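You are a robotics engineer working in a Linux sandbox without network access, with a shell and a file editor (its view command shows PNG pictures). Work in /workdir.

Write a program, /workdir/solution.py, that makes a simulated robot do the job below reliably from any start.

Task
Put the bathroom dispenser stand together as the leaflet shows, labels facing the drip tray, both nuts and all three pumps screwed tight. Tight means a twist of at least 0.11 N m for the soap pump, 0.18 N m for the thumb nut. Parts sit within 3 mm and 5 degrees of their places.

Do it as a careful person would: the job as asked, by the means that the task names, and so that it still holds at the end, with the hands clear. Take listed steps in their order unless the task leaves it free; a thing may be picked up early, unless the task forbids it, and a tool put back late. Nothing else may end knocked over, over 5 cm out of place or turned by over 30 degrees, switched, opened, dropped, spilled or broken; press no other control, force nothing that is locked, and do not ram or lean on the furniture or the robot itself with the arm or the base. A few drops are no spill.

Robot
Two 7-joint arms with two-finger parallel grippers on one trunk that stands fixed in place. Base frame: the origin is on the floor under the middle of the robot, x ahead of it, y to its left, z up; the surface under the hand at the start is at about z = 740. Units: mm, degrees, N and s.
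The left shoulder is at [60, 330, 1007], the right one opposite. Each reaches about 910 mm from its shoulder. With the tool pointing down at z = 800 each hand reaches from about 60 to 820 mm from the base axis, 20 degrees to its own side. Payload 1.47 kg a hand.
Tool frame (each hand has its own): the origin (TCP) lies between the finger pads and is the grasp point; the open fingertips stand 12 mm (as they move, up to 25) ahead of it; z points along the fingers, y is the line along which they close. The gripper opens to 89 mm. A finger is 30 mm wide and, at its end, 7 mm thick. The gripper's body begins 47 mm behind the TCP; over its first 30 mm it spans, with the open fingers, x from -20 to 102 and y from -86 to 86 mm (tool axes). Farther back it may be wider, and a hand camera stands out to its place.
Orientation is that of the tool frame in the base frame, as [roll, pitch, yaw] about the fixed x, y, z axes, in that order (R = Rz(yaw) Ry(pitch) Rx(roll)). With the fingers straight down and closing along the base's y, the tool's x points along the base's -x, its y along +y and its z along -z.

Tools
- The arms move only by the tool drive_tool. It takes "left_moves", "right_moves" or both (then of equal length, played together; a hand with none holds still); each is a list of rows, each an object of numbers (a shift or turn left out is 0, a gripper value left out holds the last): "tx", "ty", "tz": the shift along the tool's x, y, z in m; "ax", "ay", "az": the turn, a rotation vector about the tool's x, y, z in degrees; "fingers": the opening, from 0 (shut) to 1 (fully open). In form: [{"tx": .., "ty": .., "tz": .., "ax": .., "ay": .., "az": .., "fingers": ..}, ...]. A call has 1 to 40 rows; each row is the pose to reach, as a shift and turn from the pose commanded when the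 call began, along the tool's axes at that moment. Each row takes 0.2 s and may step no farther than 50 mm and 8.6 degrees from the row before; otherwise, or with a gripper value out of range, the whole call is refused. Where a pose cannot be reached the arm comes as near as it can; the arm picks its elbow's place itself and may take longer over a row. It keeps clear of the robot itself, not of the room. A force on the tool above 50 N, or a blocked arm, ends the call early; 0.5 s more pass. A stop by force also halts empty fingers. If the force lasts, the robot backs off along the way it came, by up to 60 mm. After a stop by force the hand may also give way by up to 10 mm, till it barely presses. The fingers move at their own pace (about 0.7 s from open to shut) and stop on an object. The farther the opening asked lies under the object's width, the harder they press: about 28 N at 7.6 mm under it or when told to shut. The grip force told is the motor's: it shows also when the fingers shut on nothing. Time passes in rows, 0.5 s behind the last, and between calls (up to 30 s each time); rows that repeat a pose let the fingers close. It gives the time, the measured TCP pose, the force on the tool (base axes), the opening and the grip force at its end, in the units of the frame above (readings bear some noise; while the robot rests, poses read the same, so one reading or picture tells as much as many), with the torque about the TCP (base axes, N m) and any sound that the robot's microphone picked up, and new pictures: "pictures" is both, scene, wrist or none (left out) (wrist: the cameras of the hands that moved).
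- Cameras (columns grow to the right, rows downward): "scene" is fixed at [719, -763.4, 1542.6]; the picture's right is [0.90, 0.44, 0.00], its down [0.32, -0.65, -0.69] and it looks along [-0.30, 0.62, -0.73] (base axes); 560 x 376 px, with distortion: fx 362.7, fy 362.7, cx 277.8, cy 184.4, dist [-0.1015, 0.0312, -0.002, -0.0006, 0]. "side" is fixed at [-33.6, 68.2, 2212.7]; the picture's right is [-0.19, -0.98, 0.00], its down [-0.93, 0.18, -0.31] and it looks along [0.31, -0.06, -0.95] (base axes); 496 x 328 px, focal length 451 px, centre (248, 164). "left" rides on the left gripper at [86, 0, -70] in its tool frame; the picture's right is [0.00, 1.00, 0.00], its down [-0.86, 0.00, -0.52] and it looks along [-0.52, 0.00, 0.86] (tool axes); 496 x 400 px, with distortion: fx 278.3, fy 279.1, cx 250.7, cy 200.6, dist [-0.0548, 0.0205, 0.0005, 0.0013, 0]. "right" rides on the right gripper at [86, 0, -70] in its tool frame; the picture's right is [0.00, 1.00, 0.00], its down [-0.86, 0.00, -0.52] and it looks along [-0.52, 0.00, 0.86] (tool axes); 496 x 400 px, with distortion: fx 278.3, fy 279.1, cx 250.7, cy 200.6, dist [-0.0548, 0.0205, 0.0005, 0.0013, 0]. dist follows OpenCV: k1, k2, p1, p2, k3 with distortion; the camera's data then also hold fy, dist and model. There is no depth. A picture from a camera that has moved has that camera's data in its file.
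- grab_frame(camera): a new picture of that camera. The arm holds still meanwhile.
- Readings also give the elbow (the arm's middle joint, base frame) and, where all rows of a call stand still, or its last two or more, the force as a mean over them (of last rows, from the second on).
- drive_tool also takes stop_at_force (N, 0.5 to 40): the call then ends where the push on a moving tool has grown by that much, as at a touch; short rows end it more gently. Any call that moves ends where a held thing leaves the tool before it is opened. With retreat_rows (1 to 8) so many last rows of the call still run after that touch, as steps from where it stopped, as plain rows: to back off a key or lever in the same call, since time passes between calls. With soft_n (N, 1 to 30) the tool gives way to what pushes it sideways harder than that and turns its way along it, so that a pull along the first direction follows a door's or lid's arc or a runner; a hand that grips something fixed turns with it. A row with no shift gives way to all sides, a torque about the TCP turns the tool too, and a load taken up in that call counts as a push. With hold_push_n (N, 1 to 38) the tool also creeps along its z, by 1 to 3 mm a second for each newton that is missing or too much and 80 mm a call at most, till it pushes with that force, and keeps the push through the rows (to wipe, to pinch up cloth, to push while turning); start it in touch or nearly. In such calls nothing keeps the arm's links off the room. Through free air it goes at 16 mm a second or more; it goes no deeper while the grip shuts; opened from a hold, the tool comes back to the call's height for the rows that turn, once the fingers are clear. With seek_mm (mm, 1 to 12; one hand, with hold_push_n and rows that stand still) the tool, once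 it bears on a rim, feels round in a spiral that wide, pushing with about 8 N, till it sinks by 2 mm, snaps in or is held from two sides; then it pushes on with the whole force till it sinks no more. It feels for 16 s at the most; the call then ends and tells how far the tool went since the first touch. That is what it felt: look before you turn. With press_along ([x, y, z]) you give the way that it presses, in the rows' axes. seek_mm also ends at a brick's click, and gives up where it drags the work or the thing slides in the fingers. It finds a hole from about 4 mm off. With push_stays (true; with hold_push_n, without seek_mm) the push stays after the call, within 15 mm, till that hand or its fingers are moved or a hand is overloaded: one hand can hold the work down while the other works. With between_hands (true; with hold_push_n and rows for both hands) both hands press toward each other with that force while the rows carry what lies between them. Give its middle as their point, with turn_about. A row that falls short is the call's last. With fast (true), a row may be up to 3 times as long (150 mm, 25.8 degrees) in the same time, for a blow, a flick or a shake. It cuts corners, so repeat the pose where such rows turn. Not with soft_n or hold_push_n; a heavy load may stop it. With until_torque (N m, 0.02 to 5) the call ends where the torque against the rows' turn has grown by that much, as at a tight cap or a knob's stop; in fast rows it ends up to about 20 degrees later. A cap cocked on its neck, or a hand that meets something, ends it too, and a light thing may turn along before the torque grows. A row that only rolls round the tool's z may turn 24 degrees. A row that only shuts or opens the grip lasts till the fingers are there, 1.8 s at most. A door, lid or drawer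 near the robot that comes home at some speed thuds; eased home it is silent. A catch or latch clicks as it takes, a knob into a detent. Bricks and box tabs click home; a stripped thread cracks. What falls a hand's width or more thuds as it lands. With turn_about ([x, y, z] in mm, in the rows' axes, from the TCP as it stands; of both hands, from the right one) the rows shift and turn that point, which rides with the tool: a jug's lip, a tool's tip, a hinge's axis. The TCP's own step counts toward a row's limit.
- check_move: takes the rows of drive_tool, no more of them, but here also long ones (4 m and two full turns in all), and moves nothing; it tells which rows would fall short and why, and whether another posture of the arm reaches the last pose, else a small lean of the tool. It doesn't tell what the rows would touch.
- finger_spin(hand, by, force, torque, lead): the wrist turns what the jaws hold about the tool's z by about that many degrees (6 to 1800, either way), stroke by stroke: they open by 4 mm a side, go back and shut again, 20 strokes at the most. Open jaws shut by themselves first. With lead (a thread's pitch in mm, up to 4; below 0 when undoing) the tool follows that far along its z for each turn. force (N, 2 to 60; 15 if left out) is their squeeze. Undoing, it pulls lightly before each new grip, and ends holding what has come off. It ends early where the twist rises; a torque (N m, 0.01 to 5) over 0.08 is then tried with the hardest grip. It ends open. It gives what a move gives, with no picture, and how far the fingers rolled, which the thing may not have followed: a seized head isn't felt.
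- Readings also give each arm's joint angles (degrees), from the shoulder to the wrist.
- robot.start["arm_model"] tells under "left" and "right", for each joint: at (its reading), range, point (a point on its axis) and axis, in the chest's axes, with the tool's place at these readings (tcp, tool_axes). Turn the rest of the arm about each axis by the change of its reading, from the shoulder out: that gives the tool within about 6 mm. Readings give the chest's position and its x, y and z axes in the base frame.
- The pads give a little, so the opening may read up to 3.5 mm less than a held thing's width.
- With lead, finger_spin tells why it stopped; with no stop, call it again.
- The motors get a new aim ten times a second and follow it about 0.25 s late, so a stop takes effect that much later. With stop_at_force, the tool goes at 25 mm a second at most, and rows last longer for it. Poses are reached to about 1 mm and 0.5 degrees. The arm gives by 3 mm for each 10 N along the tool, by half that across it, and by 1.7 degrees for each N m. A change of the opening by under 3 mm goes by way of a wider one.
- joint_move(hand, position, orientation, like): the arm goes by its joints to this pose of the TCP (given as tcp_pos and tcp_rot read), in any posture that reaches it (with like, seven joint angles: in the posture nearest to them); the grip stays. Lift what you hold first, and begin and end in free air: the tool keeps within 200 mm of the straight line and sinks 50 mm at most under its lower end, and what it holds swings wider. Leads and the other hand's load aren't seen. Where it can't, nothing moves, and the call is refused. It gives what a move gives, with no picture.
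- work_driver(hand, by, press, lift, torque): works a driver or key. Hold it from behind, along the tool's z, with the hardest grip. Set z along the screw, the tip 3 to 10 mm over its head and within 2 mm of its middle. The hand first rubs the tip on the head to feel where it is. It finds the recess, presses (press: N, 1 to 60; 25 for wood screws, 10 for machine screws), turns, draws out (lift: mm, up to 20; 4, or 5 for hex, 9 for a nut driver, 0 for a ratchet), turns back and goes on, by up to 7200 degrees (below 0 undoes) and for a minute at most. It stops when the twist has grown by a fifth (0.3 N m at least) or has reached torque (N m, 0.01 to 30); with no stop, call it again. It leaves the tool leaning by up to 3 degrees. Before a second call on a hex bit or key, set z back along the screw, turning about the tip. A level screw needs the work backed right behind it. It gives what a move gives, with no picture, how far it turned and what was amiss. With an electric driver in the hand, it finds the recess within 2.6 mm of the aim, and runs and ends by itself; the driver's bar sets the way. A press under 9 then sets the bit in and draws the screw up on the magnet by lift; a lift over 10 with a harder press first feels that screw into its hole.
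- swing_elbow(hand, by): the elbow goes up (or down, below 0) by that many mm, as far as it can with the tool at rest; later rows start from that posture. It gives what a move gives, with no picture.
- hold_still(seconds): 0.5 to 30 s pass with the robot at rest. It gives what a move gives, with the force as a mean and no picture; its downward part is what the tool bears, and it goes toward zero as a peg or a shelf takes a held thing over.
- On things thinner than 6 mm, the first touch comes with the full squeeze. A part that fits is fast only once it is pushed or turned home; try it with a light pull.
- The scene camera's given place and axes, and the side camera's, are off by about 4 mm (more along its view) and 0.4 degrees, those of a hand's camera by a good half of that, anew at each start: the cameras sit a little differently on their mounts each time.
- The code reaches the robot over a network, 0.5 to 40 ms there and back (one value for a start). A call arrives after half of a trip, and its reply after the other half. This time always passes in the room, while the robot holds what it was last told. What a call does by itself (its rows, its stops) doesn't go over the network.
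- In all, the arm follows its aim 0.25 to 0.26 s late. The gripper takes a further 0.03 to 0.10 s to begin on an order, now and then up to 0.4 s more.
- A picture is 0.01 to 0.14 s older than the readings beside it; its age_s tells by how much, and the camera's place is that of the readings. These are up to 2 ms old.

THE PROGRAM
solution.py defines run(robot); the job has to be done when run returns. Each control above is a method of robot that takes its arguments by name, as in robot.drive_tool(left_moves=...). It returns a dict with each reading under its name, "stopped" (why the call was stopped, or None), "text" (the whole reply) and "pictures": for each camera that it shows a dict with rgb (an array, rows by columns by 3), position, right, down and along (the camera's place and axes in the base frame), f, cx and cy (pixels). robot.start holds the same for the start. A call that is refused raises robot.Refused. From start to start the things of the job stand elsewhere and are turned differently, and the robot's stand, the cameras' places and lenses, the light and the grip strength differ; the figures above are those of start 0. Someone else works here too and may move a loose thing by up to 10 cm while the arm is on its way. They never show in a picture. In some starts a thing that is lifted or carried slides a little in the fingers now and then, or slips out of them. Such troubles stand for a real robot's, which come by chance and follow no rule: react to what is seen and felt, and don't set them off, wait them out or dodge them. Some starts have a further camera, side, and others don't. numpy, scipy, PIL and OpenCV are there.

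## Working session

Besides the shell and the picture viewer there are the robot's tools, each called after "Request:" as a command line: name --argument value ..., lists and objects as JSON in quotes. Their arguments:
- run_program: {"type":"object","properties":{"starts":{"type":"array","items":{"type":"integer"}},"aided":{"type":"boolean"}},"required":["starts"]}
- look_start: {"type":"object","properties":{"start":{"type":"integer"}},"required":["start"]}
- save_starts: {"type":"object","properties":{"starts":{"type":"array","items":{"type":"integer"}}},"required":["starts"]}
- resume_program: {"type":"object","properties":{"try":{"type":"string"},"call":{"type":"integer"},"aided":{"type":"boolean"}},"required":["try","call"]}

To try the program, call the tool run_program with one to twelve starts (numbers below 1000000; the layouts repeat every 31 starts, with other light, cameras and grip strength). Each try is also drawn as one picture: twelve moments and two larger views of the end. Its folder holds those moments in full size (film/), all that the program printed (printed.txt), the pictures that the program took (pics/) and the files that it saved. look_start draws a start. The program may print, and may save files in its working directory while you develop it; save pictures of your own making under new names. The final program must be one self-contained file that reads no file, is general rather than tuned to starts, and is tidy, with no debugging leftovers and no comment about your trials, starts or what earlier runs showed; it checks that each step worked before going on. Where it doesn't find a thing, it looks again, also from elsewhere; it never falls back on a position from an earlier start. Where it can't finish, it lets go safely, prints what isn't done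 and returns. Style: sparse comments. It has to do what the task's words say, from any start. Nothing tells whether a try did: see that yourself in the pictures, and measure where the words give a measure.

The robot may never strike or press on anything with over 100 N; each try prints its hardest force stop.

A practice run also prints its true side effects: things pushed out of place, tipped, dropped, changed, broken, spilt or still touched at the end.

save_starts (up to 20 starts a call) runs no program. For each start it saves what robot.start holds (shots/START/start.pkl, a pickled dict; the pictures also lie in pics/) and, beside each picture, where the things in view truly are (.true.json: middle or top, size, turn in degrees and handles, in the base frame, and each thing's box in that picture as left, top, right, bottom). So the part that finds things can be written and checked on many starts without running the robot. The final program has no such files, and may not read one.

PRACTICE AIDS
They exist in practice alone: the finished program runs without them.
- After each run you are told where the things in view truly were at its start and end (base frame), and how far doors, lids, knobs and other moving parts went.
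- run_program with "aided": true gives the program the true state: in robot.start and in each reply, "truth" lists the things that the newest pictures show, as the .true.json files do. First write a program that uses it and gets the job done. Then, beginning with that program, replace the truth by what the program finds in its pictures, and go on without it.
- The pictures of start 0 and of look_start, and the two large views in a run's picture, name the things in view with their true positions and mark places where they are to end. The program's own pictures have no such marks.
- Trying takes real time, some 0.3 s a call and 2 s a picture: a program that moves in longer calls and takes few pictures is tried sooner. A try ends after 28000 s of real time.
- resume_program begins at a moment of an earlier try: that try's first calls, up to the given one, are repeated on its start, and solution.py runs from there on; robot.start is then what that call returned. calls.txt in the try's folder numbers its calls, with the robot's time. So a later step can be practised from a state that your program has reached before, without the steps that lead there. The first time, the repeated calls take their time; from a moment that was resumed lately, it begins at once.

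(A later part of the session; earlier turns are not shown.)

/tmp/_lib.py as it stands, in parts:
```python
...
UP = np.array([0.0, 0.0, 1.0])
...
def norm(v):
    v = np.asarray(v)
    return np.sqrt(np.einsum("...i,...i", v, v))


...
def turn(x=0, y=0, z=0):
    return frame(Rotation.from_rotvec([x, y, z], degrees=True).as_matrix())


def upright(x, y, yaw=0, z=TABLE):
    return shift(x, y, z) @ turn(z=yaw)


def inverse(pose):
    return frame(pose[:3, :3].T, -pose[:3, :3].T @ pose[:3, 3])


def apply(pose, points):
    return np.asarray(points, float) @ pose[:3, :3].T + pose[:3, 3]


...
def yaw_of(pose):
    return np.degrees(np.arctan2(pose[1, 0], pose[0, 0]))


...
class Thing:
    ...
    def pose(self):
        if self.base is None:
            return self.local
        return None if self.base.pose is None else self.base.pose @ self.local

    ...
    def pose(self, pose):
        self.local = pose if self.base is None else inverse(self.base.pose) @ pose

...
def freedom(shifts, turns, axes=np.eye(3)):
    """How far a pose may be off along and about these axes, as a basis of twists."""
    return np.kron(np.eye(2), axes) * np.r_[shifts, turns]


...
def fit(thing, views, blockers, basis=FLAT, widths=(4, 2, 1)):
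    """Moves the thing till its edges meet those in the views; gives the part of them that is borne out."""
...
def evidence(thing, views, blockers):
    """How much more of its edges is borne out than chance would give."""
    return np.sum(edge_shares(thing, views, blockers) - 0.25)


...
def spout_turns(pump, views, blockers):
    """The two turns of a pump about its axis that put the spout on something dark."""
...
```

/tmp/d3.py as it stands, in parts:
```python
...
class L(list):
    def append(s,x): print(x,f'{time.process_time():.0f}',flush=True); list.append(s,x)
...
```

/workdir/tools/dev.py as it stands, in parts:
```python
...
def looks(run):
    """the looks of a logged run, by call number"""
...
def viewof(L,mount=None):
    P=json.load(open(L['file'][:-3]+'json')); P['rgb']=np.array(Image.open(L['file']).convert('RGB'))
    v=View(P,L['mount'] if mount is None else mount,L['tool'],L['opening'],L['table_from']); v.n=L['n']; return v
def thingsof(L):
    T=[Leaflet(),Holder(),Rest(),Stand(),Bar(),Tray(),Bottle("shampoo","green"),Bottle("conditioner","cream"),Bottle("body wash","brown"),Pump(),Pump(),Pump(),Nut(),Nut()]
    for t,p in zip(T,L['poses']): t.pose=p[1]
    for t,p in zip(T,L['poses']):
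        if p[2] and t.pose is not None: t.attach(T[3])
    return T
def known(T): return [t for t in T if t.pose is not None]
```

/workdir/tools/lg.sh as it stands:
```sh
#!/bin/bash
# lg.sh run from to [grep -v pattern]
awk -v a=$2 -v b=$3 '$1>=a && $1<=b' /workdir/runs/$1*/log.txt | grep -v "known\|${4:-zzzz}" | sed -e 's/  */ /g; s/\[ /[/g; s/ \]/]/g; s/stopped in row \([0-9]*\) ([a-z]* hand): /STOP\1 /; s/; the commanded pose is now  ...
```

View /workdir/view/top.png

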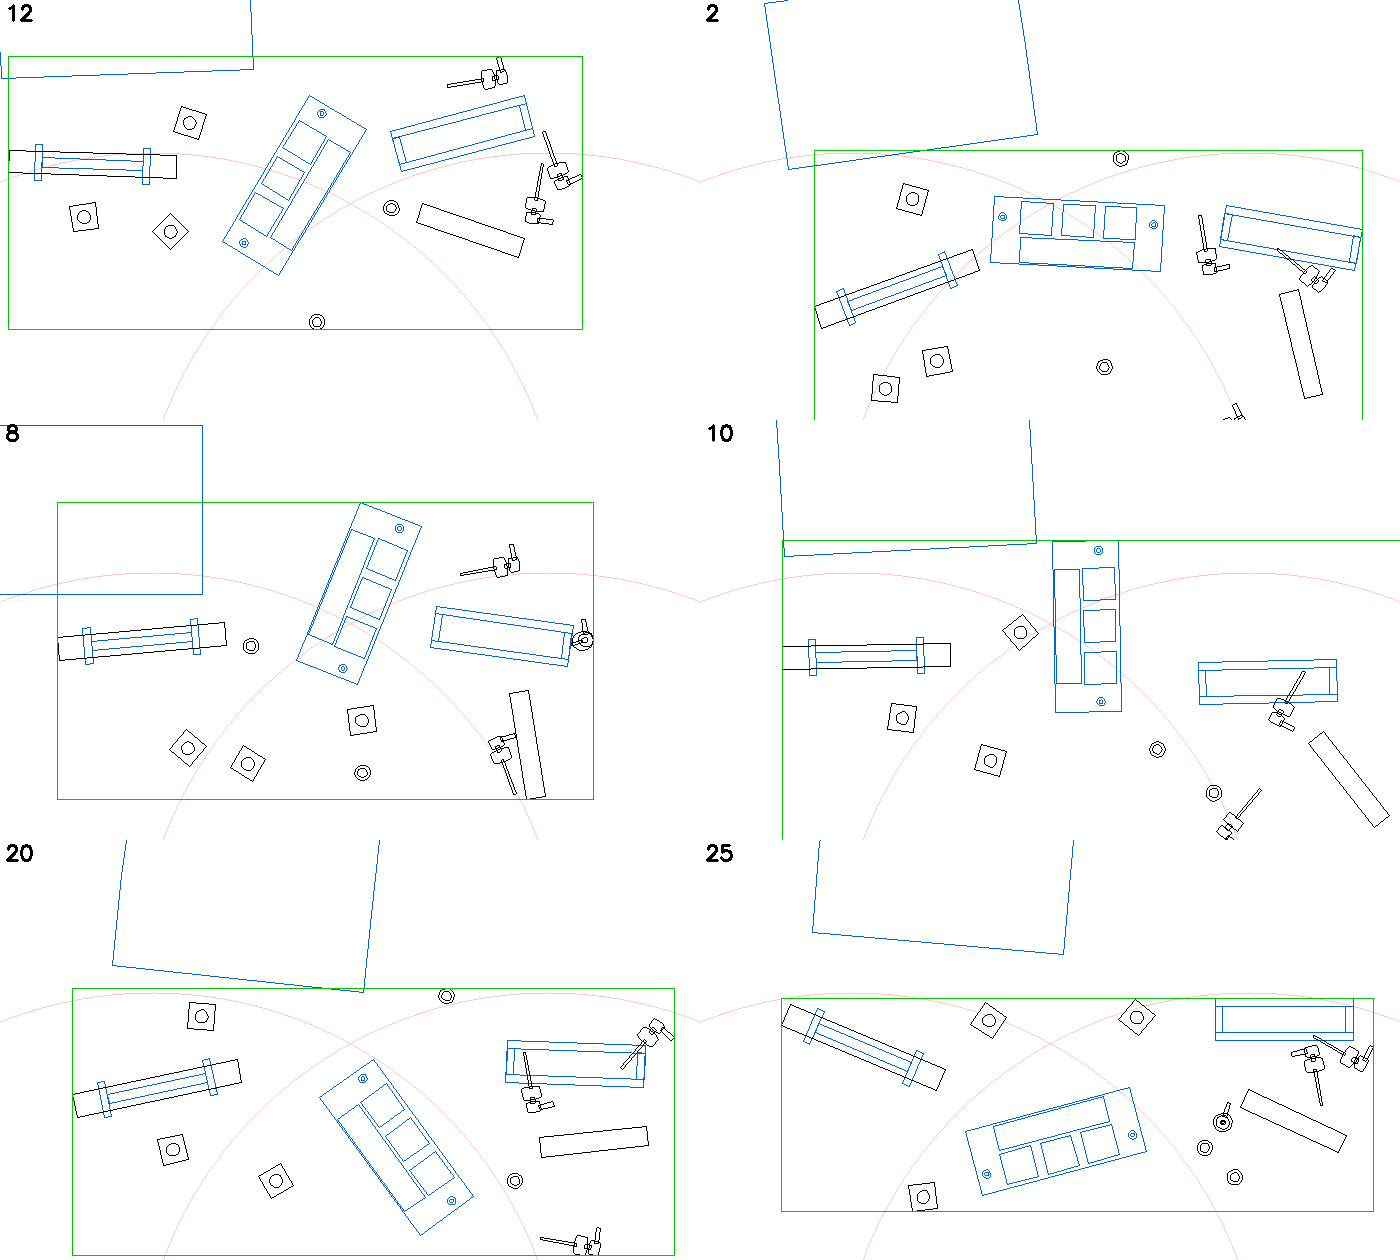

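```bash
cd /workdir; cat runs/028_start112/printed.txt runs/028_start94/printed.txt runs/028_start121/printed.txt; W=220 tools/lg.sh 028_start94 31 60 "look\|confirm\|support\|evidence\|spot\| fit \|best_fit" | head -50
```

```text
the fingers did not get to the soap pump
g0:85 d31:98 i84:34 i105:38 i125:31 i146:55 i179:93 f223:129 f307:258 f502:142 f595:14 r601:36 f616:145 f707:190 t1368 cpu219
the stand did not slide
the drip tray slipped out
the shampoo slipped out
g0:86 d31:56 r55:8 d61:82 i105:22 r113:36 i134:67 i159:14 r166:70 i207:75 i245:31 i265:33 i287:74 f344:131 f420:183 f530:155 f628:153 f736:185 t1486 cpu241
g0:87 i34:33 i51:41 i74:34 i93:32 i111:31 f132:170 f229:138 f314:156 f419:165 f524:172 t1083 cpu153
 31 86.3 = get_bearings cpu89
 31 86.3 mounts [[1.05, 0.1, 1.46, -0.04, 0.06, -0.0], [-1.18, 0.15, -2.25, -0.17, 0.14, 0.13]] [[453.6219377326115, 874.7684944224696], [-325.5405111640099, 572.1205291775392]]
 31 86.3 draw_stand_near
 32 103.7 > r d26 [-64.1 -725.8 -225.3 -30.8 2.7 -167.3] @[300.7 -560.4 1149.8] q[-4 -30 -27 111 -13 96 11] F[1.4 -0.4 -0.7] T[0.0, 0.02, 0.0] w0.0
 33 109.2 > l d25 [-34.2 683.7 299.5 8.1 13.1 175.9] @[713.9 14.9 849.4] q[11 55 27 61 -28 60 -98] F[0 -0.3 -1] T[0.03, 0.05, 0.03] w0.3
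 34 109.2 = check_stand 
 35 111.6 > l d2 [3.9 6.6 43.3 0 0 0] {f6} @[711.8 13.7 805.2] q[12 58 26 63 -29 55 -97] F[0.7 0.1 0.3] T[0.0, -0.01, 0.0] w0.3
 36 112.3 > l d1 [-1.2 -0.7 -0.9 0 0 0] {f6} @[713 14.4 807.1] q[11 58 26 62 -29 55 -97] F[-0.9 0.5 0.1] T[-0.03, 0.0, -0.01] w0.3
 37 113.9 > l d2 [3.5 4.6 26.5 0 0 0] {f6} @[712.2 14.7 780.5] q[12 60 25 63 -29 52 -97] F[0.6 0.3 0.3] T[0.03, -0.01, 0.02] w0.3
 38 115.3 > l d4 [3.9 19.7 -1.3 0 0 0] @[702.1 21.8 782.8] q[10 56 26 71 -30 48 -95] F[15.3 -7.7 -1] T[-0.05, -0.21, 0.08] w0.3
 39 119.8 > l d20 [31.8 167 -26.3 0 0 0] @[572.2 114 793.7] q[-6 27 29 120 -31 24 -91] F[21.4 -16.5 12.3] T[-0.34, -0.61, 0.28] w0.3
 40 120.5 > l d1 [0 0 0 0 0 0] @[571.5 114.7 793.8] q[-6 27 29 120 -31 25 -91] F[20.5 -14.9 12.8] T[-0.33, -0.53, 0.29] w0.3
 41 121.6 > l d3 [-3.4 -17.1 -0.1 0 0 0] @[572.6 113.6 792.2] q[-6 29 29 117 -30 29 -92] F[-3.1 -0.2 18.9] T[0.06, 0.19, 0.14] w0.3
 42 122.3 > l d1 [0 0 0 0 0 0] @[572.6 113.6 792.2] q[-6 29 29 117 -30 30 -92] F[-3.9 0.3 19.4] T[0.11, 0.19, 0.15] w0.3
 43 123.6 > l d3 [-6.5 -11.3 -68.8 0 0 0] @[570.8 117 849] q[-10 22 35 117 -22 37 -98] F[0.5 -0.2 0.3] T[0.01, 0.0, -0.01] w0.3
 44 124.3 > l d1 [0 0 0 0 0 0] @[570.9 116.8 848.8] q[-10 22 35 117 -22 37 -98] F[-0.3 -0.2 -0.7] T[-0.03, 0.05, -0.03] w0.3
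 44 124.3 measure_stand
 45 126.5 > l d7 [-4.6 -160.6 -51.6 -5.5 -14.7 14.8] @[673.5 8.9 922.2] q[15 44 29 70 -42 67 -99] F[0.7 -0.6 0.8] T[0.03, -0.01, 0.0] w0.3
 47 129.8 > l d12 [-91.6 93.1 66.9 9.9 54.2 -61.8] @[723.8 141 895.6] q[-22 54 44 70 5 60 -86] F[0.2 -0.2 -0.9] T[0.0, 0.01, 0.0] w0.3
 49 134.0 > l swing0 {'by': 300} @[723.3 139.8 895.5] q[-13 49 28 70 21 62 -94] F[-0.9 0.3 0] T[-0.01, -0.01, 0.01] w0.3 left hand out of reach, approached as far as the arm can: row 1
 50 136.5 > l d6 [-64.7 126.8 -52.7 0 0 0] @[598.3 223.5 895] q[-32 24 33 108 32 56 -110] F[-0.1 -0.5 0.2] T[0.01, 0.01, 0.02] w0.3
 52 139.4 > l d11 [107.9 -1 36.8 -20 -36.2 57.8] @[597.8 115.6 935] q[-5 25 33 93 -15 65 -118] F[-0.1 0.7 -1] T[-0.04, 0.0, 0.01] w0.3
 54 142.7 > l d13 [1.2 1.2 0 -1.4 0 -90] @[597.1 117.2 935.7] q[6 24 19 92 -9 66 -33] F[0.5 0.5 0.2] T[-0.01, 0.0, 0.01] w0.3
 55 142.7 = measure_stand cpu4
 55 142.7 !! draw_stand_near the stand did not slide
 55 142.7 recover
 55 142.7 review
 55 142.7 measure_stand
 56 143.9 > l d1 [-0.2 -0.3 0 0 0 0] @[597 117.2 935.8] q[6 24 19 92 -9 66 -33] F[-0.4 0.3 -0.2] T[0.03, -0.03, -0.04] w0.3
 58 147.4 > l d14 [1.3 55.7 9.6 17 -15.7 88.8] @[547.6 89.9 923.9] q[6 12 28 115 -32 49 -97] F[-0.2 0.8 0.2] T[-0.02, 0.0, 0.0] w0.3
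 60 150.2 > l d11 [-128.3 53.8 80.9 5 58.6 -31] @[650.4 208.5 894.7] q[-18 51 30 65 12 87 -117] F[-0.2 -0.3 0.5] T[-0.02, -0.05, 0.01] w0.3
```

```bash
cd /workdir; W=220 tools/lg.sh 028_start112 590 640 "look\|evidence\|spot\| fit \|best_fit" | head -60
```

```text
 590 957.8 > r d1 [0 0 0 0 0 -3.5] @[556 87.1 886.2] q[59 43 -29 73 21 69 111] F[-0.7 0.5 -0.4] T[0.04, 0.03, -0.01] w31.4
 591 958.7 > r d1 [0 0 0 0 0 0] @[556.4 87.1 886.2] q[59 43 -29 73 21 69 111] F[1.5 0.3 0.9] T[0.02, 0.0, 0.02] w45.9
 592 959.8 > r d3 [-0.2 0 -60 0 0 0] @[556.6 87 946.8] q[58 41 -29 66 19 77 112] F[0.2 0.5 -0.8] T[-0.02, -0.04, -0.03] w45.9
 592 959.8 = screw soap pump [556.5 77.5 851.4] yaw5.2 | true [562.0, 79.0, 851.0] 38.0 0 err[-5.5 -1.5 0.4] 
 592 959.8 make_sure soap pump [556.5 77.5 845.4] yaw5.2 | true [562.0, 79.0, 851.0] 38.0 0 err[-5.5 -1.5 -5.6] is not all the way down
 594 963.3 > r d13 [-64.4 94.6 31.3 24.2 50.5 -47.6] @[452.9 137.1 915.6] q[97 42 -40 90 -32 64 110] F[0.1 0 -0.6] T[-0.02, 0.01, -0.02] w0.0
 595 963.3 settle_upright 0.48 soap pump [559 79.1 844.4] yaw21.5 | true [560.0, 78.0, 845.0] 22.0 0 err[-1 1.1 -0.6]
 595 963.3 in_seat True 
 595 963.3 = make_sure soap pump [559 79.1 844.4] yaw21.5 | true [560.0, 78.0, 845.0] 22.0 0 err[-1 1.1 -0.6] 
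 595 963.3 = fasten cpu10
 595 963.3 fasten
 595 963.3 bring soap pump [648.7 -241.4 757.7] yaw-44.2 tilt101.9 | true [649.0, -239.0, 758.0] -49.0 102 err[-0.3 -2.4 -0.3]
 595 963.3 = plan_step soap pump [648.7 -241.4 757.7] yaw-44.2 tilt101.9 | true [649.0, -239.0, 758.0] -49.0 102 err[-0.3 -2.4 -0.3] cpu3
 596 967.4 > r swing0 {'by': 300} @[452.6 137.9 916.2] q[80 36 -17 89 -47 71 118] F[0.8 0.2 0.4] T[-0.02, -0.04, 0.0] w0.0 right hand out of reach, approached as far as the arm can: row 1
 597 970.8 > r d14 [131.2 207.7 308.1 -6.8 -31.1 -40.9] @[630 -205.1 839.8] q[37 30 -17 104 -31 49 39] F[-1.1 -0.2 0.8] T[-0.01, 0.02, -0.02] w17.9
 598 970.8 support 0.53 
 598 970.8 = confirm True soap pump [648.6 -241.5 758.1] yaw-43.1 tilt102.1 | true [649.0, -239.0, 758.0] -49.0 102 err[-0.4 -2.5 0.1] 
 598 970.8 support 0.64 
 598 970.8 = confirm True soap pump [580.4 -260 758.9] yaw-106.1 tilt102.8 | true [581.0, -261.0, 759.0] -111.0 102 err[-0.6 1 -0.1] 
 598 970.8 take soap pump [648.6 -241.5 758.1] yaw-43.1 tilt102.1 | true [649.0, -239.0, 758.0] -49.0 102 err[-0.4 -2.5 0.1] pick(right w4.4 at[-17.9 -4.8 45] z[1 0.3 0] lift[0 0 45])
 599 975.3 > r d3 [-0.1 0.6 69.9 0.3 0.2 -0.1] {f6} @[648.1 -235.1 790.5] q[34 37 -18 103 -32 42 39] F[-1.8 0.1 1.7] T[-0.01, 0.0, 0.02] w18.3 STOP3  changed by as much as was asked; the commanded pose now lies on the ro
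 600 976.0 > r d1 [0 0 0 0 0 0] @[647.9 -235.1 790.5] q[34 37 -18 103 -32 42 39] F[-0.1 0.9 1.6] T[0.03, 0.0, -0.02] w18.3
 601 977.1 > r d3 [-1.8 -0.5 -60.5 0.5 0.1 -0.2] @[631.6 -207.2 840.6] q[36 30 -17 104 -31 48 39] F[-0.7 0.1 -0.2] T[-0.02, 0.02, 0.0] w17.8
 601 977.1 !! take the fingers did not get to the soap pump
 601 977.1 !! bring the fingers did not get to the soap pump
 601 977.1 !! fasten the fingers did not get to the soap pump
 601 977.1 recover
 601 977.1 review
 601 977.1 measure_stand
 602 981.0 > r d16 [43.5 -193.1 -194.4 28.6 -49.1 90] @[625.2 57.9 923.7] q[34 38 -7 75 26 60 107] F[1.2 0.1 -0.1] T[0.0, -0.04, -0.02] w0.0
 604 985.6 > r d20 [497 324.7 -431.1 -9.1 19.5 -49.4] @[299.8 -560.3 1150] q[-2 -31 -28 111 -14 96 11] F[0.1 0.2 0.4] T[0.03, 0.02, 0.0] w0.0
 605 987.1 > r joint0 @[300.1 -559.9 1149.9] q[-42 -26 -1 111 0 94 -3] F[0.1 -0.9 -0.1] T[-0.03, 0.0, 0.02] w0.0
 606 991.1 > l d17 [-39.3 550.5 216.2 0.1 -0.9 10] @[622.6 112.7 931.6] q[0 31 28 84 -14 69 60] F[1 -0.3 0.4] T[0.02, -0.02, 0.01] w0.1
 608 994.5 > l d14 [1.3 -55.6 9.6 -17 -15.7 -88.8] @[594.8 161.6 921.5] q[-5 12 19 116 18 40 121] F[-0.3 0.9 0.9] T[0.01, 0.02, 0.02] w0.1
 609 994.5 = measure_stand 
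 609 994.5 settle_upright 0.67 drip tray [643.7 90.8 760.2] yaw38.4 | true [644.0, 90.0, 760.0] -142.0 0 err[-0.3 0.8 0.2]
 609 994.5 in_seat True 
 609 994.5 = review 
 609 994.5 hunt soap pump None
 609 994.5 inspect soap pump None 200
 610 1000.5 > l d20 [-298.9 -244.5 126.4 -14.2 32.8 122.2] @[545.5 -240.8 909.6] q[46 49 18 64 -51 58 80] F[0.7 0.4 0.3] T[0.0, 0.05, -0.05] w0.1
 612 1006.3 > l d25 [-71.5 -801.4 -335.2 11.9 -32.7 -38.8] @[297.3 560.6 1150.1] q[-28 -27 -11 112 -5 94 1] F[1.1 0 -0.1] T[-0.07, -0.01, -0.04] w0.1
 613 1009.6 > r d14 [58.7 -458.3 207.5 2.5 3.6 -70] @[639.2 -246.1 943.5] q[-10 21 21 96 -7 60 -17] F[0 0.3 -0.1] T[0.01, 0.01, 0.02] w0.0
 615 1012.8 > r d13 [9.8 53.3 8.3 9.2 -15.7 89.9] @[675.4 -287.5 935] q[-7 39 9 67 8 82 59] F[0 0.1 -0.7] T[0.0, -0.01, 0.02] w0.0
 616 1012.8 = inspect True soap pump [650.1 -241.2 760.5] yaw-52.7 tilt101.9 | true [649.0, -240.0, 758.0] -50.0 102 err[1.1 -1.2 2.5] cpu10
 616 1012.8 = hunt soap pump [650.1 -241.2 760.5] yaw-52.7 tilt101.9 | true [649.0, -240.0, 758.0] -50.0 102 err[1.1 -1.2 2.5] cpu10
 616 1012.8 = recover cpu12
 616 1012.8 draw_stand_near
 616 1012.8 = draw_stand_near 
 616 1012.8 install drip tray [644 90.3 759.8] yaw38.6 | true [644.0, 90.0, 760.0] -142.0 0 err[0 0.3 -0.2]
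 616 1012.8 = install drip tray [644 90.3 759.8] yaw38.6 | true [644.0, 90.0, 760.0] -142.0 0 err[0 0.3 -0.2] 
 616 1012.8 install shampoo [556.6 87.1 810.5] yaw37.6 | true [556.0, 87.0, 810.0] 38.0 0 err[0.6 0.1 0.5]
 616 1012.8 = install shampoo [556.6 87.1 810.5] yaw37.6 | true [556.0, 87.0, 810.0] 38.0 0 err[0.6 0.1 0.5] 
 616 1012.8 install conditioner [611.3 131.9 810.5] yaw37.7 | true [611.0, 132.0, 810.0] 38.0 0 err[0.3 -0.1 0.5]
 616 1012.8 = install conditioner [611.3 131.9 810.5] yaw37.7 | true [611.0, 132.0, 810.0] 38.0 0 err[0.3 -0.1 0.5] 
 616 1012.8 install body wash [667.3 173.5 810.5] yaw38.1 | true [667.0, 173.0, 810.0] 38.0 0 err[0.3 0.5 0.5]
 616 1012.8 = install body wash [667.3 173.5 810.5] yaw38.1 | true [667.0, 173.0, 810.0] 38.0 0 err[0.3 0.5 0.5] 
 616 1012.8 install lock bar [611.6 130.5 851] yaw38.0 | true [611.0, 130.0, 851.0] -142.0 0 err[0.6 0.5 0]
 616 1012.8 = install lock bar [611.6 130.5 851] yaw38.0 | true [611.0, 130.0, 851.0] -142.0 0 err[0.6 0.5 0] 
 616 1012.8 fasten
```

```bash
cd /workdir; cat /tmp/sp.py; cat tools/pumps.py; cat tools/dev.py; cat src/p1_geometry.py | sed -n 175,341p
```

```text
exec(open('/workdir/tools/dev.py').read())
rows=[]; ims=[]
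for run in ['028_start112','028_start121','028_start94','028_start105']:
    for n,L in looks(run).items():
        if not ({'aim_spout','make_sure'}&set(L['stack'])): continue
        T=thingsof(L); K=known(T)
        pump=[p for p in T[9:12] if p.pose is not None and p.pose[2,2]>.99 and p.pose[2,3]>780]
        if not pump: continue
        v=viewof(L); pump=max(pump,key=lambda p:(not p.fitted,(inverse(T[3].pose)@p.pose)[0,3]))
        u=[u for u in L['truth'] if 'soap' in u['name'] and norm(u['centre']-pump.middle)<25]
        if not u: continue
        yaw=u[0]['yaw']; p0=upright(*pump.pose[:2,3],yaw,u[0]['centre'][2]-50.4); errs=[]
        for d in (0,-12,12):
            pump.pose=p0@turn(z=d); s=fit(pump,[v],K,freedom((1.5,1.5,1),(0,0,15)),(4,2,1)); errs.append((evidence(pump,[v],K),(yaw_of(pump.pose)-yaw+180)%360-180,pump.pose))
        best=max(errs,key=lambda e:e[0]); pump.pose=best[2]
        w=apply(inverse(p0),v.eye)-90*UP; az=np.degrees(np.arctan2(w[0],-w[1])); el=np.degrees(np.arcsin(w[2]/norm(w)))
        rel=(yaw-yaw_of(T[3].pose)+180)%360-180
        rows.append((abs(rel)>30,abs(az),f"{run[-3:]} {n} rel{rel:.0f} az{az:.0f} el{el:.0f} d{norm(w):.0f} err {best[1]:.1f}  {[round(e[1]) for e in errs]}"))
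        if abs(best[1])>5 and len(ims)<12: im=draw(v,[pump],s=2.5,blockers=K,crop=(apply(p0,85*UP),150,130)); cv2.putText(im,f'{n} {best[1]:.0f}',(5,20),0,.6,(0,255,255),2); ims.append(im)
for r in sorted(rows): print(r[2])
montage(ims,4,'/workdir/view/show.png')
import sys,re,glob
for d in sys.argv[1:]:
  for f in sorted(glob.glob(f'/workdir/runs/{d}/log.txt')):
    print(f.split('/')[-2]); L=open(f).read().split('\n'); mode=None; row=''
    for i,l in enumerate(L):
        t=re.search(r'true \[[^]]*\] (\S+) (\S+)',l); y=re.search(r'yaw(\S+)',l)
        l=re.sub(' +',' ',l)
        if 'in_hand True soap' in l and t: hand=f'hand {t[1]}/{t[2]}'
        if re.search('= (make_sure|sits True) soap',l) and t: 
            if mode=='screw': print('  ',row,f'END true {t[1]} seen {y[1]}'); mode=None
            else: row=f"{l.split()[0]} {hand} set {t[1]}"
        if re.search(r'\d +aim_spout',l): mode='aim'
        if '= aim_spout' in l and t: row+=f' aimed {t[1]}'; mode='screw'
        if mode=='aim' and '> ' in l and 'drive' in l:
            m=re.search(r'drive\d+ \[([^]]*)\].*@\[([^]]*)\].*F\[([^]]*)\] T\[([^]]*)\] w(\S+)',l); tw=list(map(float,m[1].split())); z=float(m[2].split()[2]); F=m[3].split()[2]; T=m[4].split(',')[2]
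            if 30<float(m[5])<33 and z<900:
                if tw[5]: row+=f' R{tw[5]:.0f}(z{z} F{F} T{T})'
                elif tw[2]<0: row+=f' | up(z{z} F{F})'
import sys; sys.path.append("/workdir/tools")
import sys,os,glob,pickle,json,time
import numpy as np, cv2
_src=''.join(open(f).read() for f in sorted(glob.glob('/workdir/src/p[0-9]*.py')))
open('/tmp/_lib.py','w').write(_src)
exec(compile(_src,'/tmp/_lib.py','exec'))
def snapf(d,i): return pickle.load(open(glob.glob(f'{d}/snap_{i:03d}_*.pkl')[0],'rb'))+(glob.glob(f'{d}/snap_{i:03d}_*.pkl')[0].split('_')[-1][:-4],)
def toolpose(L,h): return frame(Rotation.from_euler('xyz',L[h+'_tcp_rot'],degrees=True).as_matrix(),L[h+'_tcp_pos'])
def loadviews(d,idx,mounts=None):
    mounts=mounts if mounts is not None else {}
    out=[]
    for i in idx:
        P,L,c=snapf(d,i); m=mounts.setdefault(c,np.zeros(6))
        v=View(P,m,toolpose(L,c),L[c+'_grip_width']) if c in('left','right') else View(P,m)
        v.cam=c; v.L=L; out.append(v)
    return out
def draw(view,things,s=2,blockers=None,crop=None,mask=False,own=False):
    im=np.clip((view.smooth[...,::-1]/255.)**0.7*280,0,255).astype(np.uint8)
    if mask: im[view.free<.5]=im[view.free<.5]//2+np.array([60,0,0],np.uint8)
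    im=cv2.resize(im,None,fx=s,fy=s,interpolation=cv2.INTER_CUBIC)
    for t in things:
        m=EdgeMatch(t,view,things if blockers is None else blockers,2,own=own)
        for p,q in zip(view.project(m.points),m.support()):
            cv2.circle(im,tuple(np.round(((p+.5)*s-.5)*8).astype(int)),6,(0,int(255*min(1,q*2)),int(255*(1-q))),-1,cv2.LINE_AA,3)
    if crop is not None:
        c=(view.project(crop[0])*s).astype(int); h=crop[1]
        im=cv2.getRectSubPix(im,(2*h,2*crop[-1]),tuple(map(float,c)))
    return im
def montage(ims,cols,out):
    H=max(i.shape[0] for i in ims);W=max(i.shape[1] for i in ims)
    ims=[np.pad(i,((0,H-i.shape[0]),(0,W-i.shape[1]),(0,0))) for i in ims]
    while len(ims)%cols: ims.append(ims[0]*0)
    cv2.imwrite(out,np.vstack([np.hstack(ims[i:i+cols]) for i in range(0,len(ims),cols)]))
np.set_printoptions(suppress=True,linewidth=180,precision=2)
def truths(d):
    out={}
    for f in sorted(glob.glob(d+'/snap_*.pkl')):
        for t in pickle.load(open(f,'rb'))[1].get('truth',[]): out[(t['name'],tuple(np.round(np.array(t['centre'])/15)))]=t
    L=[]
    for t in out.values():
        if not any(u['name']==t['name'] and norm(np.subtract(u['centre'],t['centre']))<6 for u in L): L.append(t)
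    return L
def tpose(t): return upright(*t['centre'][:2],t['yaw'],t['foot_top_z'][0])@shift(y=1 if 'stand' in t['name'] else 0)
from PIL import Image
def looks(run):
    """the looks of a logged run, by call number"""
    d=glob.glob(f'/workdir/runs/{run}')[0]; out={}; f=open(d+'/looks.pkl','rb')
    pics=sorted((p for p in glob.glob(d+'/pics/*.png') if not os.path.basename(p).startswith('000_')),key=lambda p:int(os.path.basename(p).split('_')[0]))
    for p in pics:
        try: L=pickle.load(f)
        except EOFError: break
        assert L['side'] in p
        L['file']=p; out[L['n']]=L
    return out
def viewof(L,mount=None):
    P=json.load(open(L['file'][:-3]+'json')); P['rgb']=np.array(Image.open(L['file']).convert('RGB'))
    v=View(P,L['mount'] if mount is None else mount,L['tool'],L['opening'],L['table_from']); v.n=L['n']; return v
def thingsof(L):
    T=[Leaflet(),Holder(),Rest(),Stand(),Bar(),Tray(),Bottle("shampoo","green"),Bottle("conditioner","cream"),Bottle("body wash","brown"),Pump(),Pump(),Pump(),Nut(),Nut()]
    for t,p in zip(T,L['poses']): t.pose=p[1]
    for t,p in zip(T,L['poses']):
        if p[2] and t.pose is not None: t.attach(T[3])
    return T
def known(T): return [t for t in T if t.pose is not None]
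        p = points - self.mid
        r, z = norm(p[..., :2]) - self.radius, np.abs(p[..., 2]) - self.half
        return np.hypot(np.maximum(r, 0), np.maximum(z, 0)) + np.minimum(np.maximum(r, z), 0)

    def entry(self, eye, rays):
        o = eye - self.mid
        a, b = np.sum(rays[:, :2] ** 2, 1), rays[:, :2] @ o[:2]
        root = np.sqrt(np.maximum(b * b - a * (o[:2] @ o[:2] - (self.radius - 0.4) ** 2), 0))
        caps = (np.array([[-1], [1]]) * (self.half - 0.4) - o[2]) / rays[:, 2]
        enter = np.maximum(np.maximum((-b - root) / a, caps.min(0)), 0)
        return np.where(enter < np.minimum((-b + root) / a, caps.max(0)), enter, np.inf)

    def outline(self, eye, gap):
        rows, o = [NO_EDGES], eye - self.mid
        if not self.edges:
            return NO_EDGES
        ring = circle(max(10, int(6.3 * self.radius / gap)))
        for s in (-1, 1):
            points = self.mid + self.radius * ring + s * self.half * UP
            side, cap = ring @ o > self.radius, s * o[2] > self.half
            new = edge_rows(points, np.cross(UP, ring), ring + s * UP, eye, self.tone)
            rows.append(new[(side != cap) | (cap and not self.tone)])
            if norm(o[:2]) > self.radius:
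                a = np.arctan2(o[1], o[0]) + s * np.arccos(self.radius / norm(o[:2]))
                out = np.array([np.cos(a), np.sin(a), 0])
                mid = self.mid + self.radius * out
                rows.append(line_rows(mid - self.half * UP, mid + self.half * UP, out, eye, self.tone, gap))
        return np.vstack(rows)

    def skin(self, gap):
        ring = circle(max(4, int(6.3 * self.radius / gap) + 1)) * self.radius
        levels = np.linspace(-self.half, self.half, int(2 * self.half / gap) + 2)
        return np.vstack([self.mid + ring + z * UP for z in levels])


class Ring:
    """A round edge on a level face."""

    def __init__(self, radius, z, x=0, y=0, tone=0):
        self.radius, self.mid, self.tone = radius, np.array([x, y, z]), tone

    def outline(self, eye, gap):
        ring = circle(max(10, int(6.3 * self.radius / gap)))
        return edge_rows(self.mid + self.radius * ring, np.cross(UP, ring), ring, eye, self.tone)


class Patch:
    """A rectangular edge on a face; it shows from the side that u x v points to."""

    def __init__(self, mid, u, v, tone=0):
        self.mid, self.u, self.v = (np.array(a, float) for a in (mid, u, v))
        self.tone = tone

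    def outline(self, eye, gap):
        if unit(np.cross(self.u, self.v)) @ unit(eye - self.mid) < 0.2:
            return NO_EDGES
        sides = [(s * a, b) for a, b in ((self.u, self.v), (self.v, self.u)) for s in (-1, 1)]
        return np.vstack([line_rows(self.mid + a - b, self.mid + a + b, a, eye, self.tone, gap) for a, b in sides])


class Line:
    def __init__(self, a, b, outward, tone=0):
        self.a, self.b, self.outward = (np.array(v, float) for v in (a, b, outward))
        self.tone = tone

    def outline(self, eye, gap):
        return line_rows(self.a, self.b, self.outward, eye, self.tone, gap)


class Thing:
    """Solids give its bulk, marks its further edges, rests the ways in which it can lie on a table.

    Probes are pairs of a shade and the points that show it; holds are where fingers can take it.
    Fallen on other things, it may lie at one of its pitches, and rolled in one of its ways.
    It moves along with its base, which is a hand or the stand; the stand's riders add to its outline.
    """
    name, colour, solids, marks, probes, holds = "", None, [], [], [], []
    rests, set_downs, mistaken_for, period, loose, sure = [np.eye(4)], [np.eye(4)], [], 180, True, 0.3
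    pitches, rolled, highest, spine, yaw_step, target = (), [], 0, None, 5, None

    def __init__(self, pose=None):
        self.base, self.local, self.riders, self.views, self.lost_at, self.screwed = None, pose, [], [], None, 0
        corners = np.vstack([s.corners for s in self.solids])
        self.bounds = Box(*np.c_[corners.min(0), corners.max(0)])
        self.spine = self.bounds.corners if self.spine is None else self.spine

    @property
    def pose(self):
        if self.base is None:
            return self.local
        return None if self.base.pose is None else self.base.pose @ self.local

    @pose.setter
    def pose(self, pose):
        self.local = pose if self.base is None else inverse(self.base.pose) @ pose

    def attach(self, base):
        if self.fitted:
            self.base.riders.remove(self)
        pose, self.base = self.pose, base
        self.pose = pose
        if self.fitted:
            base.riders.append(self)

    @property
    def fitted(self):
        return isinstance(self.base, Thing)

    @property
    def seated(self):
        return self.target is not None and self.target.holds(self)

    @property
    def flat(self):
        """Whether it stands the right way up, on the table or on its rest."""
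        return any(np.allclose(self.pose[2], (*UP, TABLE + rest[2, 3]), 0, 1e-4) for rest in self.rests)

    def tumbles(self):
        """Ways in which it may lie on other things."""
        for pitch in self.pitches:
            tilted = turn(y=pitch) @ shift(*-self.bounds.mid)
            lowest = apply(tilted, self.skin(10))[:, 2].min()
            yield from (shift(z=height - lowest) @ tilted for height in range(0, self.highest + 1, 6))

    def lose(self, where=None):
        if where is not None or self.pose is not None:
            self.lost_at = self.middle if where is None else where
        self.attach(None)
        self.pose, self.views = None, []

    @property
    def middle(self):
        return apply(self.pose, self.bounds.mid)

    @property
    def corners(self):
        return apply(self.pose, np.vstack([s.corners for s in self.solids]))

    def distance(self, points, within=np.inf):
        local = apply(inverse(self.pose), points)
        d = self.bounds.distance(local)
        near = d < within
        if near.any():
            d[near] = np.min([s.distance(local[near]) for s in self.solids], 0)
        return d

    def entry(self, eye, rays):
        eye, rays = apply(inverse(self.pose), eye), rays @ self.pose[:3, :3] + 1e-9
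        enter = self.bounds.entry(eye, rays)
        met = np.isfinite(enter)
        if met.any():
            enter[met] = np.min([s.entry(eye, rays[met]) for s in self.solids], 0)
        return enter

    def hides(self, eye, points):
        return self.entry(eye, points - eye) < 1

    def outline(self, eye, gap):
        pose = self.pose
        rows = np.vstack([part.outline(apply(inverse(pose), eye), gap) for part in self.solids + self.marks])
        rows = np.c_[apply(pose, rows[:, :3]), rows[:, 3:6] @ pose[:3, :3].T, rows[:, 6]]
        return np.vstack([rows] + [rider.outline(eye, gap) for rider in self.riders])

    @classmethod
    @functools.cache
    def skin(cls, gap):
        return np.vstack([s.skin(gap) for s in cls.solids])
```

```bash
cd /workdir; export OMP_NUM_THREADS=1 OPENBLAS_NUM_THREADS=1; cat > /tmp/sp2.py <<'E'
exec(open('/workdir/tools/dev.py').read())
rng=np.random.default_rng(0); R=[]
for run in ['028_start112','028_start121','028_start94','028_start105']:
    prev=None
    for n,L in looks(run).items():
        if not ({'aim_spout','make_sure'}&set(L['stack'])): prev=None; continue
        T=thingsof(L); K=known(T)
        pump=[p for p in T[9:12] if p.pose is not None and p.pose[2,2]>.99 and p.pose[2,3]>780]
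        if not pump: continue
        v=viewof(L); pump=max(pump,key=lambda p:(not p.fitted,(inverse(T[3].pose)@p.pose)[0,3]))
        u=[u for u in L['truth'] if 'soap' in u['name'] and norm(u['centre']-pump.middle)<25]
        if not u: continue
        yaw=u[0]['yaw']; p0=upright(*pump.pose[:2,3],yaw,u[0]['centre'][2]-50.4)
        w=apply(inverse(p0),v.eye)-90*UP; v.az=np.degrees(np.arctan2(w[0],-w[1])); v.el=np.degrees(np.arcsin(w[2]/norm(w))); v.yaw=yaw
        if prev and prev.yaw==yaw and n-prev.n<5:
            V=[prev,v]; out=[]
            for d in (0,rng.choice([-6,6]),rng.choice([-15,15])):
                res=[]; pump.pose=p0@turn(z=d); c=[pump.pose]+spout_turns(pump,V,K)
                for pump.pose in c:
                    fit(pump,V,K,freedom((1.5,1.5,1),(0,0,15)),(4,2,1)); res.append((evidence(pump,V,K),(yaw_of(pump.pose)-yaw+180)%360-180))
                out.append(f"{max(res)[1]:5.1f}")
            print(run[-3:],n,f"az{prev.az:5.0f} {v.az:5.0f} el{prev.el:.0f} {v.el:.0f}",*out,' old %5.1f'%max(res[1:])[1],[(round(a),round(b)) for a,b in res])
        prev=v
E
timeout 500 python3 /tmp/sp2.py
```

```text
112 538 az    9    74 el-29 30  -2.0  -2.0  -1.9  old  -2.0 [(59, -2), (59, -2), (44, 94)]
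112 540 az   74    47 el30 55   0.1   0.2   0.0  old  93.3 [(56, 0), (40, 56), (47, 93)]
112 542 az   47   164 el55 75  -0.4  -0.4  -0.5  old  -0.4 [(55, -1), (55, 0), (33, 61)]
112 555 az  174    -9 el75 75   0.4   0.4   0.4  old   0.4 [(37, -15), (47, 0), (37, 55)]
112 595 az  -12  -139 el57 50  -0.5  -1.0  -0.6  old  -0.6 [(59, 13), (68, -1), (54, -117)]
112 650 az -104    38 el58 46  -1.0  -1.0  -1.1  old  -1.1 [(42, 17), (56, -1), (43, -154)]
112 652 az   38    40 el46 54  -0.2  -0.1  18.2  old  58.1 [(33, 18), (28, 32), (29, 58)]
112 654 az   40   -82 el54 75  -0.1  -0.0   0.0  old   0.0 [(30, 10), (31, 100), (45, 0)]
112 667 az  175   -67 el55 75  -0.4  -0.4  -0.4  old  -0.4 [(56, 0), (56, 0), (42, 155)]
112 707 az  -14    98 el57 49   8.5  -0.5  -0.5  old  -0.5 [(62, 9), (64, -1), (53, -177)]
112 750 az -122   -36 el40 30   0.1   0.0   0.0  old   0.0 [(47, 2), (50, 0), (37, -96)]
112 752 az  -36  -101 el30 75 -14.2 -13.6 -13.7  old -13.7 [(33, -14), (33, -14), (32, -14)]
112 755 az -101    26 el75 75  -0.5  -0.8   0.5  old  -0.7 [(43, 1), (42, -1), (32, -140)]
112 769 az   -6   170 el75 75   0.0   0.0   0.0  old   0.0 [(48, 0), (48, 0), (33, -53)]
112 812 az  -15   -95 el57 31   6.4 -12.8   6.4  old   6.4 [(52, 6), (52, 6), (51, -90)]
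121 335 az  -98   138 el41 50   2.1   2.1   2.1  old   2.2 [(48, 2), (48, 2), (37, -108)]
121 337 az  138   141 el50 55   0.6   0.6   0.7  old -130.8 [(43, 1), (35, -142), (38, -131)]
121 339 az  141  -129 el55 74  -0.0   0.0   0.0  old   0.0 [(45, 0), (45, 0), (31, -142)]
121 353 az   18  -102 el56 74  -1.1   9.0   9.0  old   9.0 [(36, -16), (38, 9), (31, 170)]
121 366 az -171     9 el76 74   0.5   0.5   0.5  old   0.5 [(30, -10), (40, 1), (27, 61)]
121 379 az  179    -1 el76 74  -0.3  -0.2  -0.2  old  -0.2 [(29, -20), (39, 0), (27, 49)]
121 419 az  -15  -101 el57 32 136.8 137.2   6.3  old   6.3 [(58, -13), (57, -12), (61, 6)]
121 460 az  104   -16 el42 47   0.7   0.8   0.9  old   0.8 [(51, 1), (50, 1), (41, 120)]
121 462 az  -16   -17 el47 56  12.1   1.5  -7.3  old  -7.3 [(34, 22), (34, -7), (29, -125)]
121 464 az  -17   104 el56 74   0.7   0.5   0.6  old   0.6 [(27, 12), (33, 1), (22, 45)]
121 477 az -180    -0 el76 74   0.4   0.4   0.5  old   0.5 [(28, -11), (40, 0), (25, 52)]
121 524 az  166    41 el57 31  -0.0  -0.0  -0.0  old  -0.0 [(70, 0), (71, 0), (51, 44)]
121 562 az  104   -30 el56 46   0.3   0.3   0.3  old   0.3 [(35, 9), (36, -49), (43, 0)]
121 564 az  -30   -32 el46 55   0.3   0.3   0.2  old -16.6 [(56, 0), (48, -18), (49, -17)]
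121 566 az  -32    87 el55 75   0.6   0.6 -16.5  old -16.5 [(42, 11), (45, -16), (41, -171)]
121 579 az  164   -18 el75 75   0.5   0.5   0.5  old   0.5 [(49, 1), (49, 1), (36, -70)]
121 595 az -180    -0 el75 76  -0.0  -0.0   0.0  old   0.0 [(51, 0), (51, 0), (37, -57)]
121 641 az  165    40 el58 30   0.2   0.2   0.2  old   0.2 [(69, 0), (69, 0), (59, 59)]
t94 571 az   91   -86 el41 49  -0.1  -0.1  -0.0  old  -0.0 [(66, 0), (66, 0), (66, 0)]
t94 573 az  -86   -91 el49 56   0.3   0.3   0.5  old -75.9 [(62, 1), (45, -100), (46, -76)]
t94 575 az  -91    89 el56 75   1.4   1.3   1.3  old   1.4 [(59, 1), (59, 1), (44, -96)]
t94 588 az    2  -178 el75 75  -0.4  -0.4  -0.4  old  -0.4 [(40, -20), (53, 0), (36, 53)]
t94 628 az  173    57 el56 48   0.1   0.1   0.1  old   0.1 [(67, 0), (67, 0), (49, 159)]
t94 659 az -105    42 el44 47   0.5   0.5   0.6  old   0.5 [(70, 1), (70, 0), (51, 45)]
t94 661 az   42    49 el47 75   0.5   0.5   0.5  old   0.5 [(49, 0), (49, 0), (34, 60)]
t94 663 az   49  -109 el75 76  -0.5  -0.5  -0.4  old  -0.5 [(47, 0), (47, 0), (29, 171)]
t94 676 az  170    21 el75 75   0.0  -0.0   0.0  old   0.0 [(41, -11), (52, 0), (40, 46)]
t94 691 az   -0   177 el74 75  -0.1  -0.1  -0.1  old  -0.1 [(41, 17), (51, 0), (36, 72)]
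t94 736 az  167    26 el57 47   0.4   0.4   0.4  old   0.4 [(62, 0), (63, 0), (46, 178)]
t94 759 az -106    40 el9 30   0.5   0.6   0.2  old  20.9 [(70, 0), (58, 59), (59, 21)]
t94 761 az   40    42 el30 54  -0.2  -0.2  -0.1  old  -0.2 [(51, 0), (40, 58), (51, 0)]
t94 763 az   42  -106 el54 75  -0.5  -0.5  -0.6  old  -0.5 [(44, -1), (44, -1), (27, 82)]
t94 778 az  168   -70 el55 75   0.4   0.4   0.4  old   0.4 [(54, 0), (54, 0), (39, 160)]
t94 791 az    9  -164 el75 75  -0.1  -0.1  -0.1  old  -0.1 [(34, -22), (41, 0), (30, -45)]
t94 805 az   10  -164 el75 75  -0.4  -0.4  -0.4  old  -0.4 [(29, 23), (37, 0), (26, -41)]
t94 864 az  -15   -82 el57 32  -0.2  -0.2  -0.3  old  -0.3 [(36, 11), (46, 0), (37, -105)]
105 583 az   13   -79 el28 31  -3.1  -3.1  -3.1  old  -3.1 [(72, -3), (72, -3), (59, -98)]
105 585 az  -79     4 el31 74   0.2   0.2   0.3  old   0.2 [(62, 0), (62, 0), (44, -98)]
105 587 az    4   -85 el74 74  -0.1  -0.1  -0.1  old  -0.1 [(39, -10), (51, 0), (34, -139)]
105 605 az -129   -33 el55 75  -0.1  -0.1  -0.2  old  -0.1 [(47, 0), (47, 0), (33, -119)]
105 648 az  -15    50 el56 31   8.1   8.0   8.0  old   8.0 [(59, -15), (66, 8), (61, 70)]
```

```bash
cd /workdir; python3 tools/pumps.py '028_*'
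```

```text
028_start105
   583 hand -7.0/4 set -7.0 | up(z887.9 F-0.6) R16(z887.9 F-0.7 T -0.01) aimed -23.0 END true -23.0 seen -14.9
028_start112
   538 hand -135.0/34 set -136.0 | up(z889.0 F-4.) R-174(z891.0 F0.3 T -0.03) aimed 38.0 END true 22.0 seen 21.5
   650 hand -99.0/13 set -99.0 | up(z889.0 F-3.6) R-134(z890.3 F0. T 0.0) aimed 35.0 END true 19.0 seen 27.5
   750 hand 9.0/0 set 9.0 | up(z889.5 F-3.3) R-29(z892.2 F-0.3 T 0.0) aimed 38.0 END true 38.0 seen 44.3
028_start121
   335 hand 44.0/2 set 39.0 | up(z888.7 F-2.9) R117(z888.0 F-6.8 T -0.01) | up(z888.0 F-1.4) R20(z887.6 F-3.3 T 0.0) | up(z888.4 F-2.9) R-9(z888.5 F-5. T 0.01) aimed -89.0 END true 44.0 seen -178.9
   460 hand -163.0/1 set -163.0 | up(z888.3 F-2.9) R-73(z891.1 F0.1 T -0.02) aimed -90.0 END true -104.0 seen -104.0
   562 hand -88.0/8 set -88.0 | up(z889.1 F-3.) R-15(z891.2 F-0.4 T -0.04) | up(z888.6 F-2.1) R17(z888.2 F-1.4 T 0.0) aimed -89.0 END true -73.0 seen -72.8
028_start94
   571 hand 61.0/1 set 61.0 | up(z889.7 F1.) R-59(z890.4 F0.3 T 0.01) aimed 120.0 END true 120.0 seen 120.1
   659 hand -104.0/1 set -104.0 | up(z889.3 F-4.6) R134(z889.6 F0.3 T -0.03) | up(z889.6 F0.) R7(z891.8 F0.2 T 0.0) aimed 121.0 END true 121.0 seen 121.4
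   759 hand -13.0/0 set -13.0 | up(z887.9 F-2.9) R-115(z890.1 F-0.3 T -0.07) | up(z889.0 F-1.6) R-20(z889.6 F-1.1 T -0.31) | up(z887.7 F-1.2) R-13(z887.9 F-1.6 T -0.32) | up(z888.6 F-4.9) R-14(z891.6 F-0.6 T 0.02) aimed 108.0 END true 115.0 seen 114.7
```

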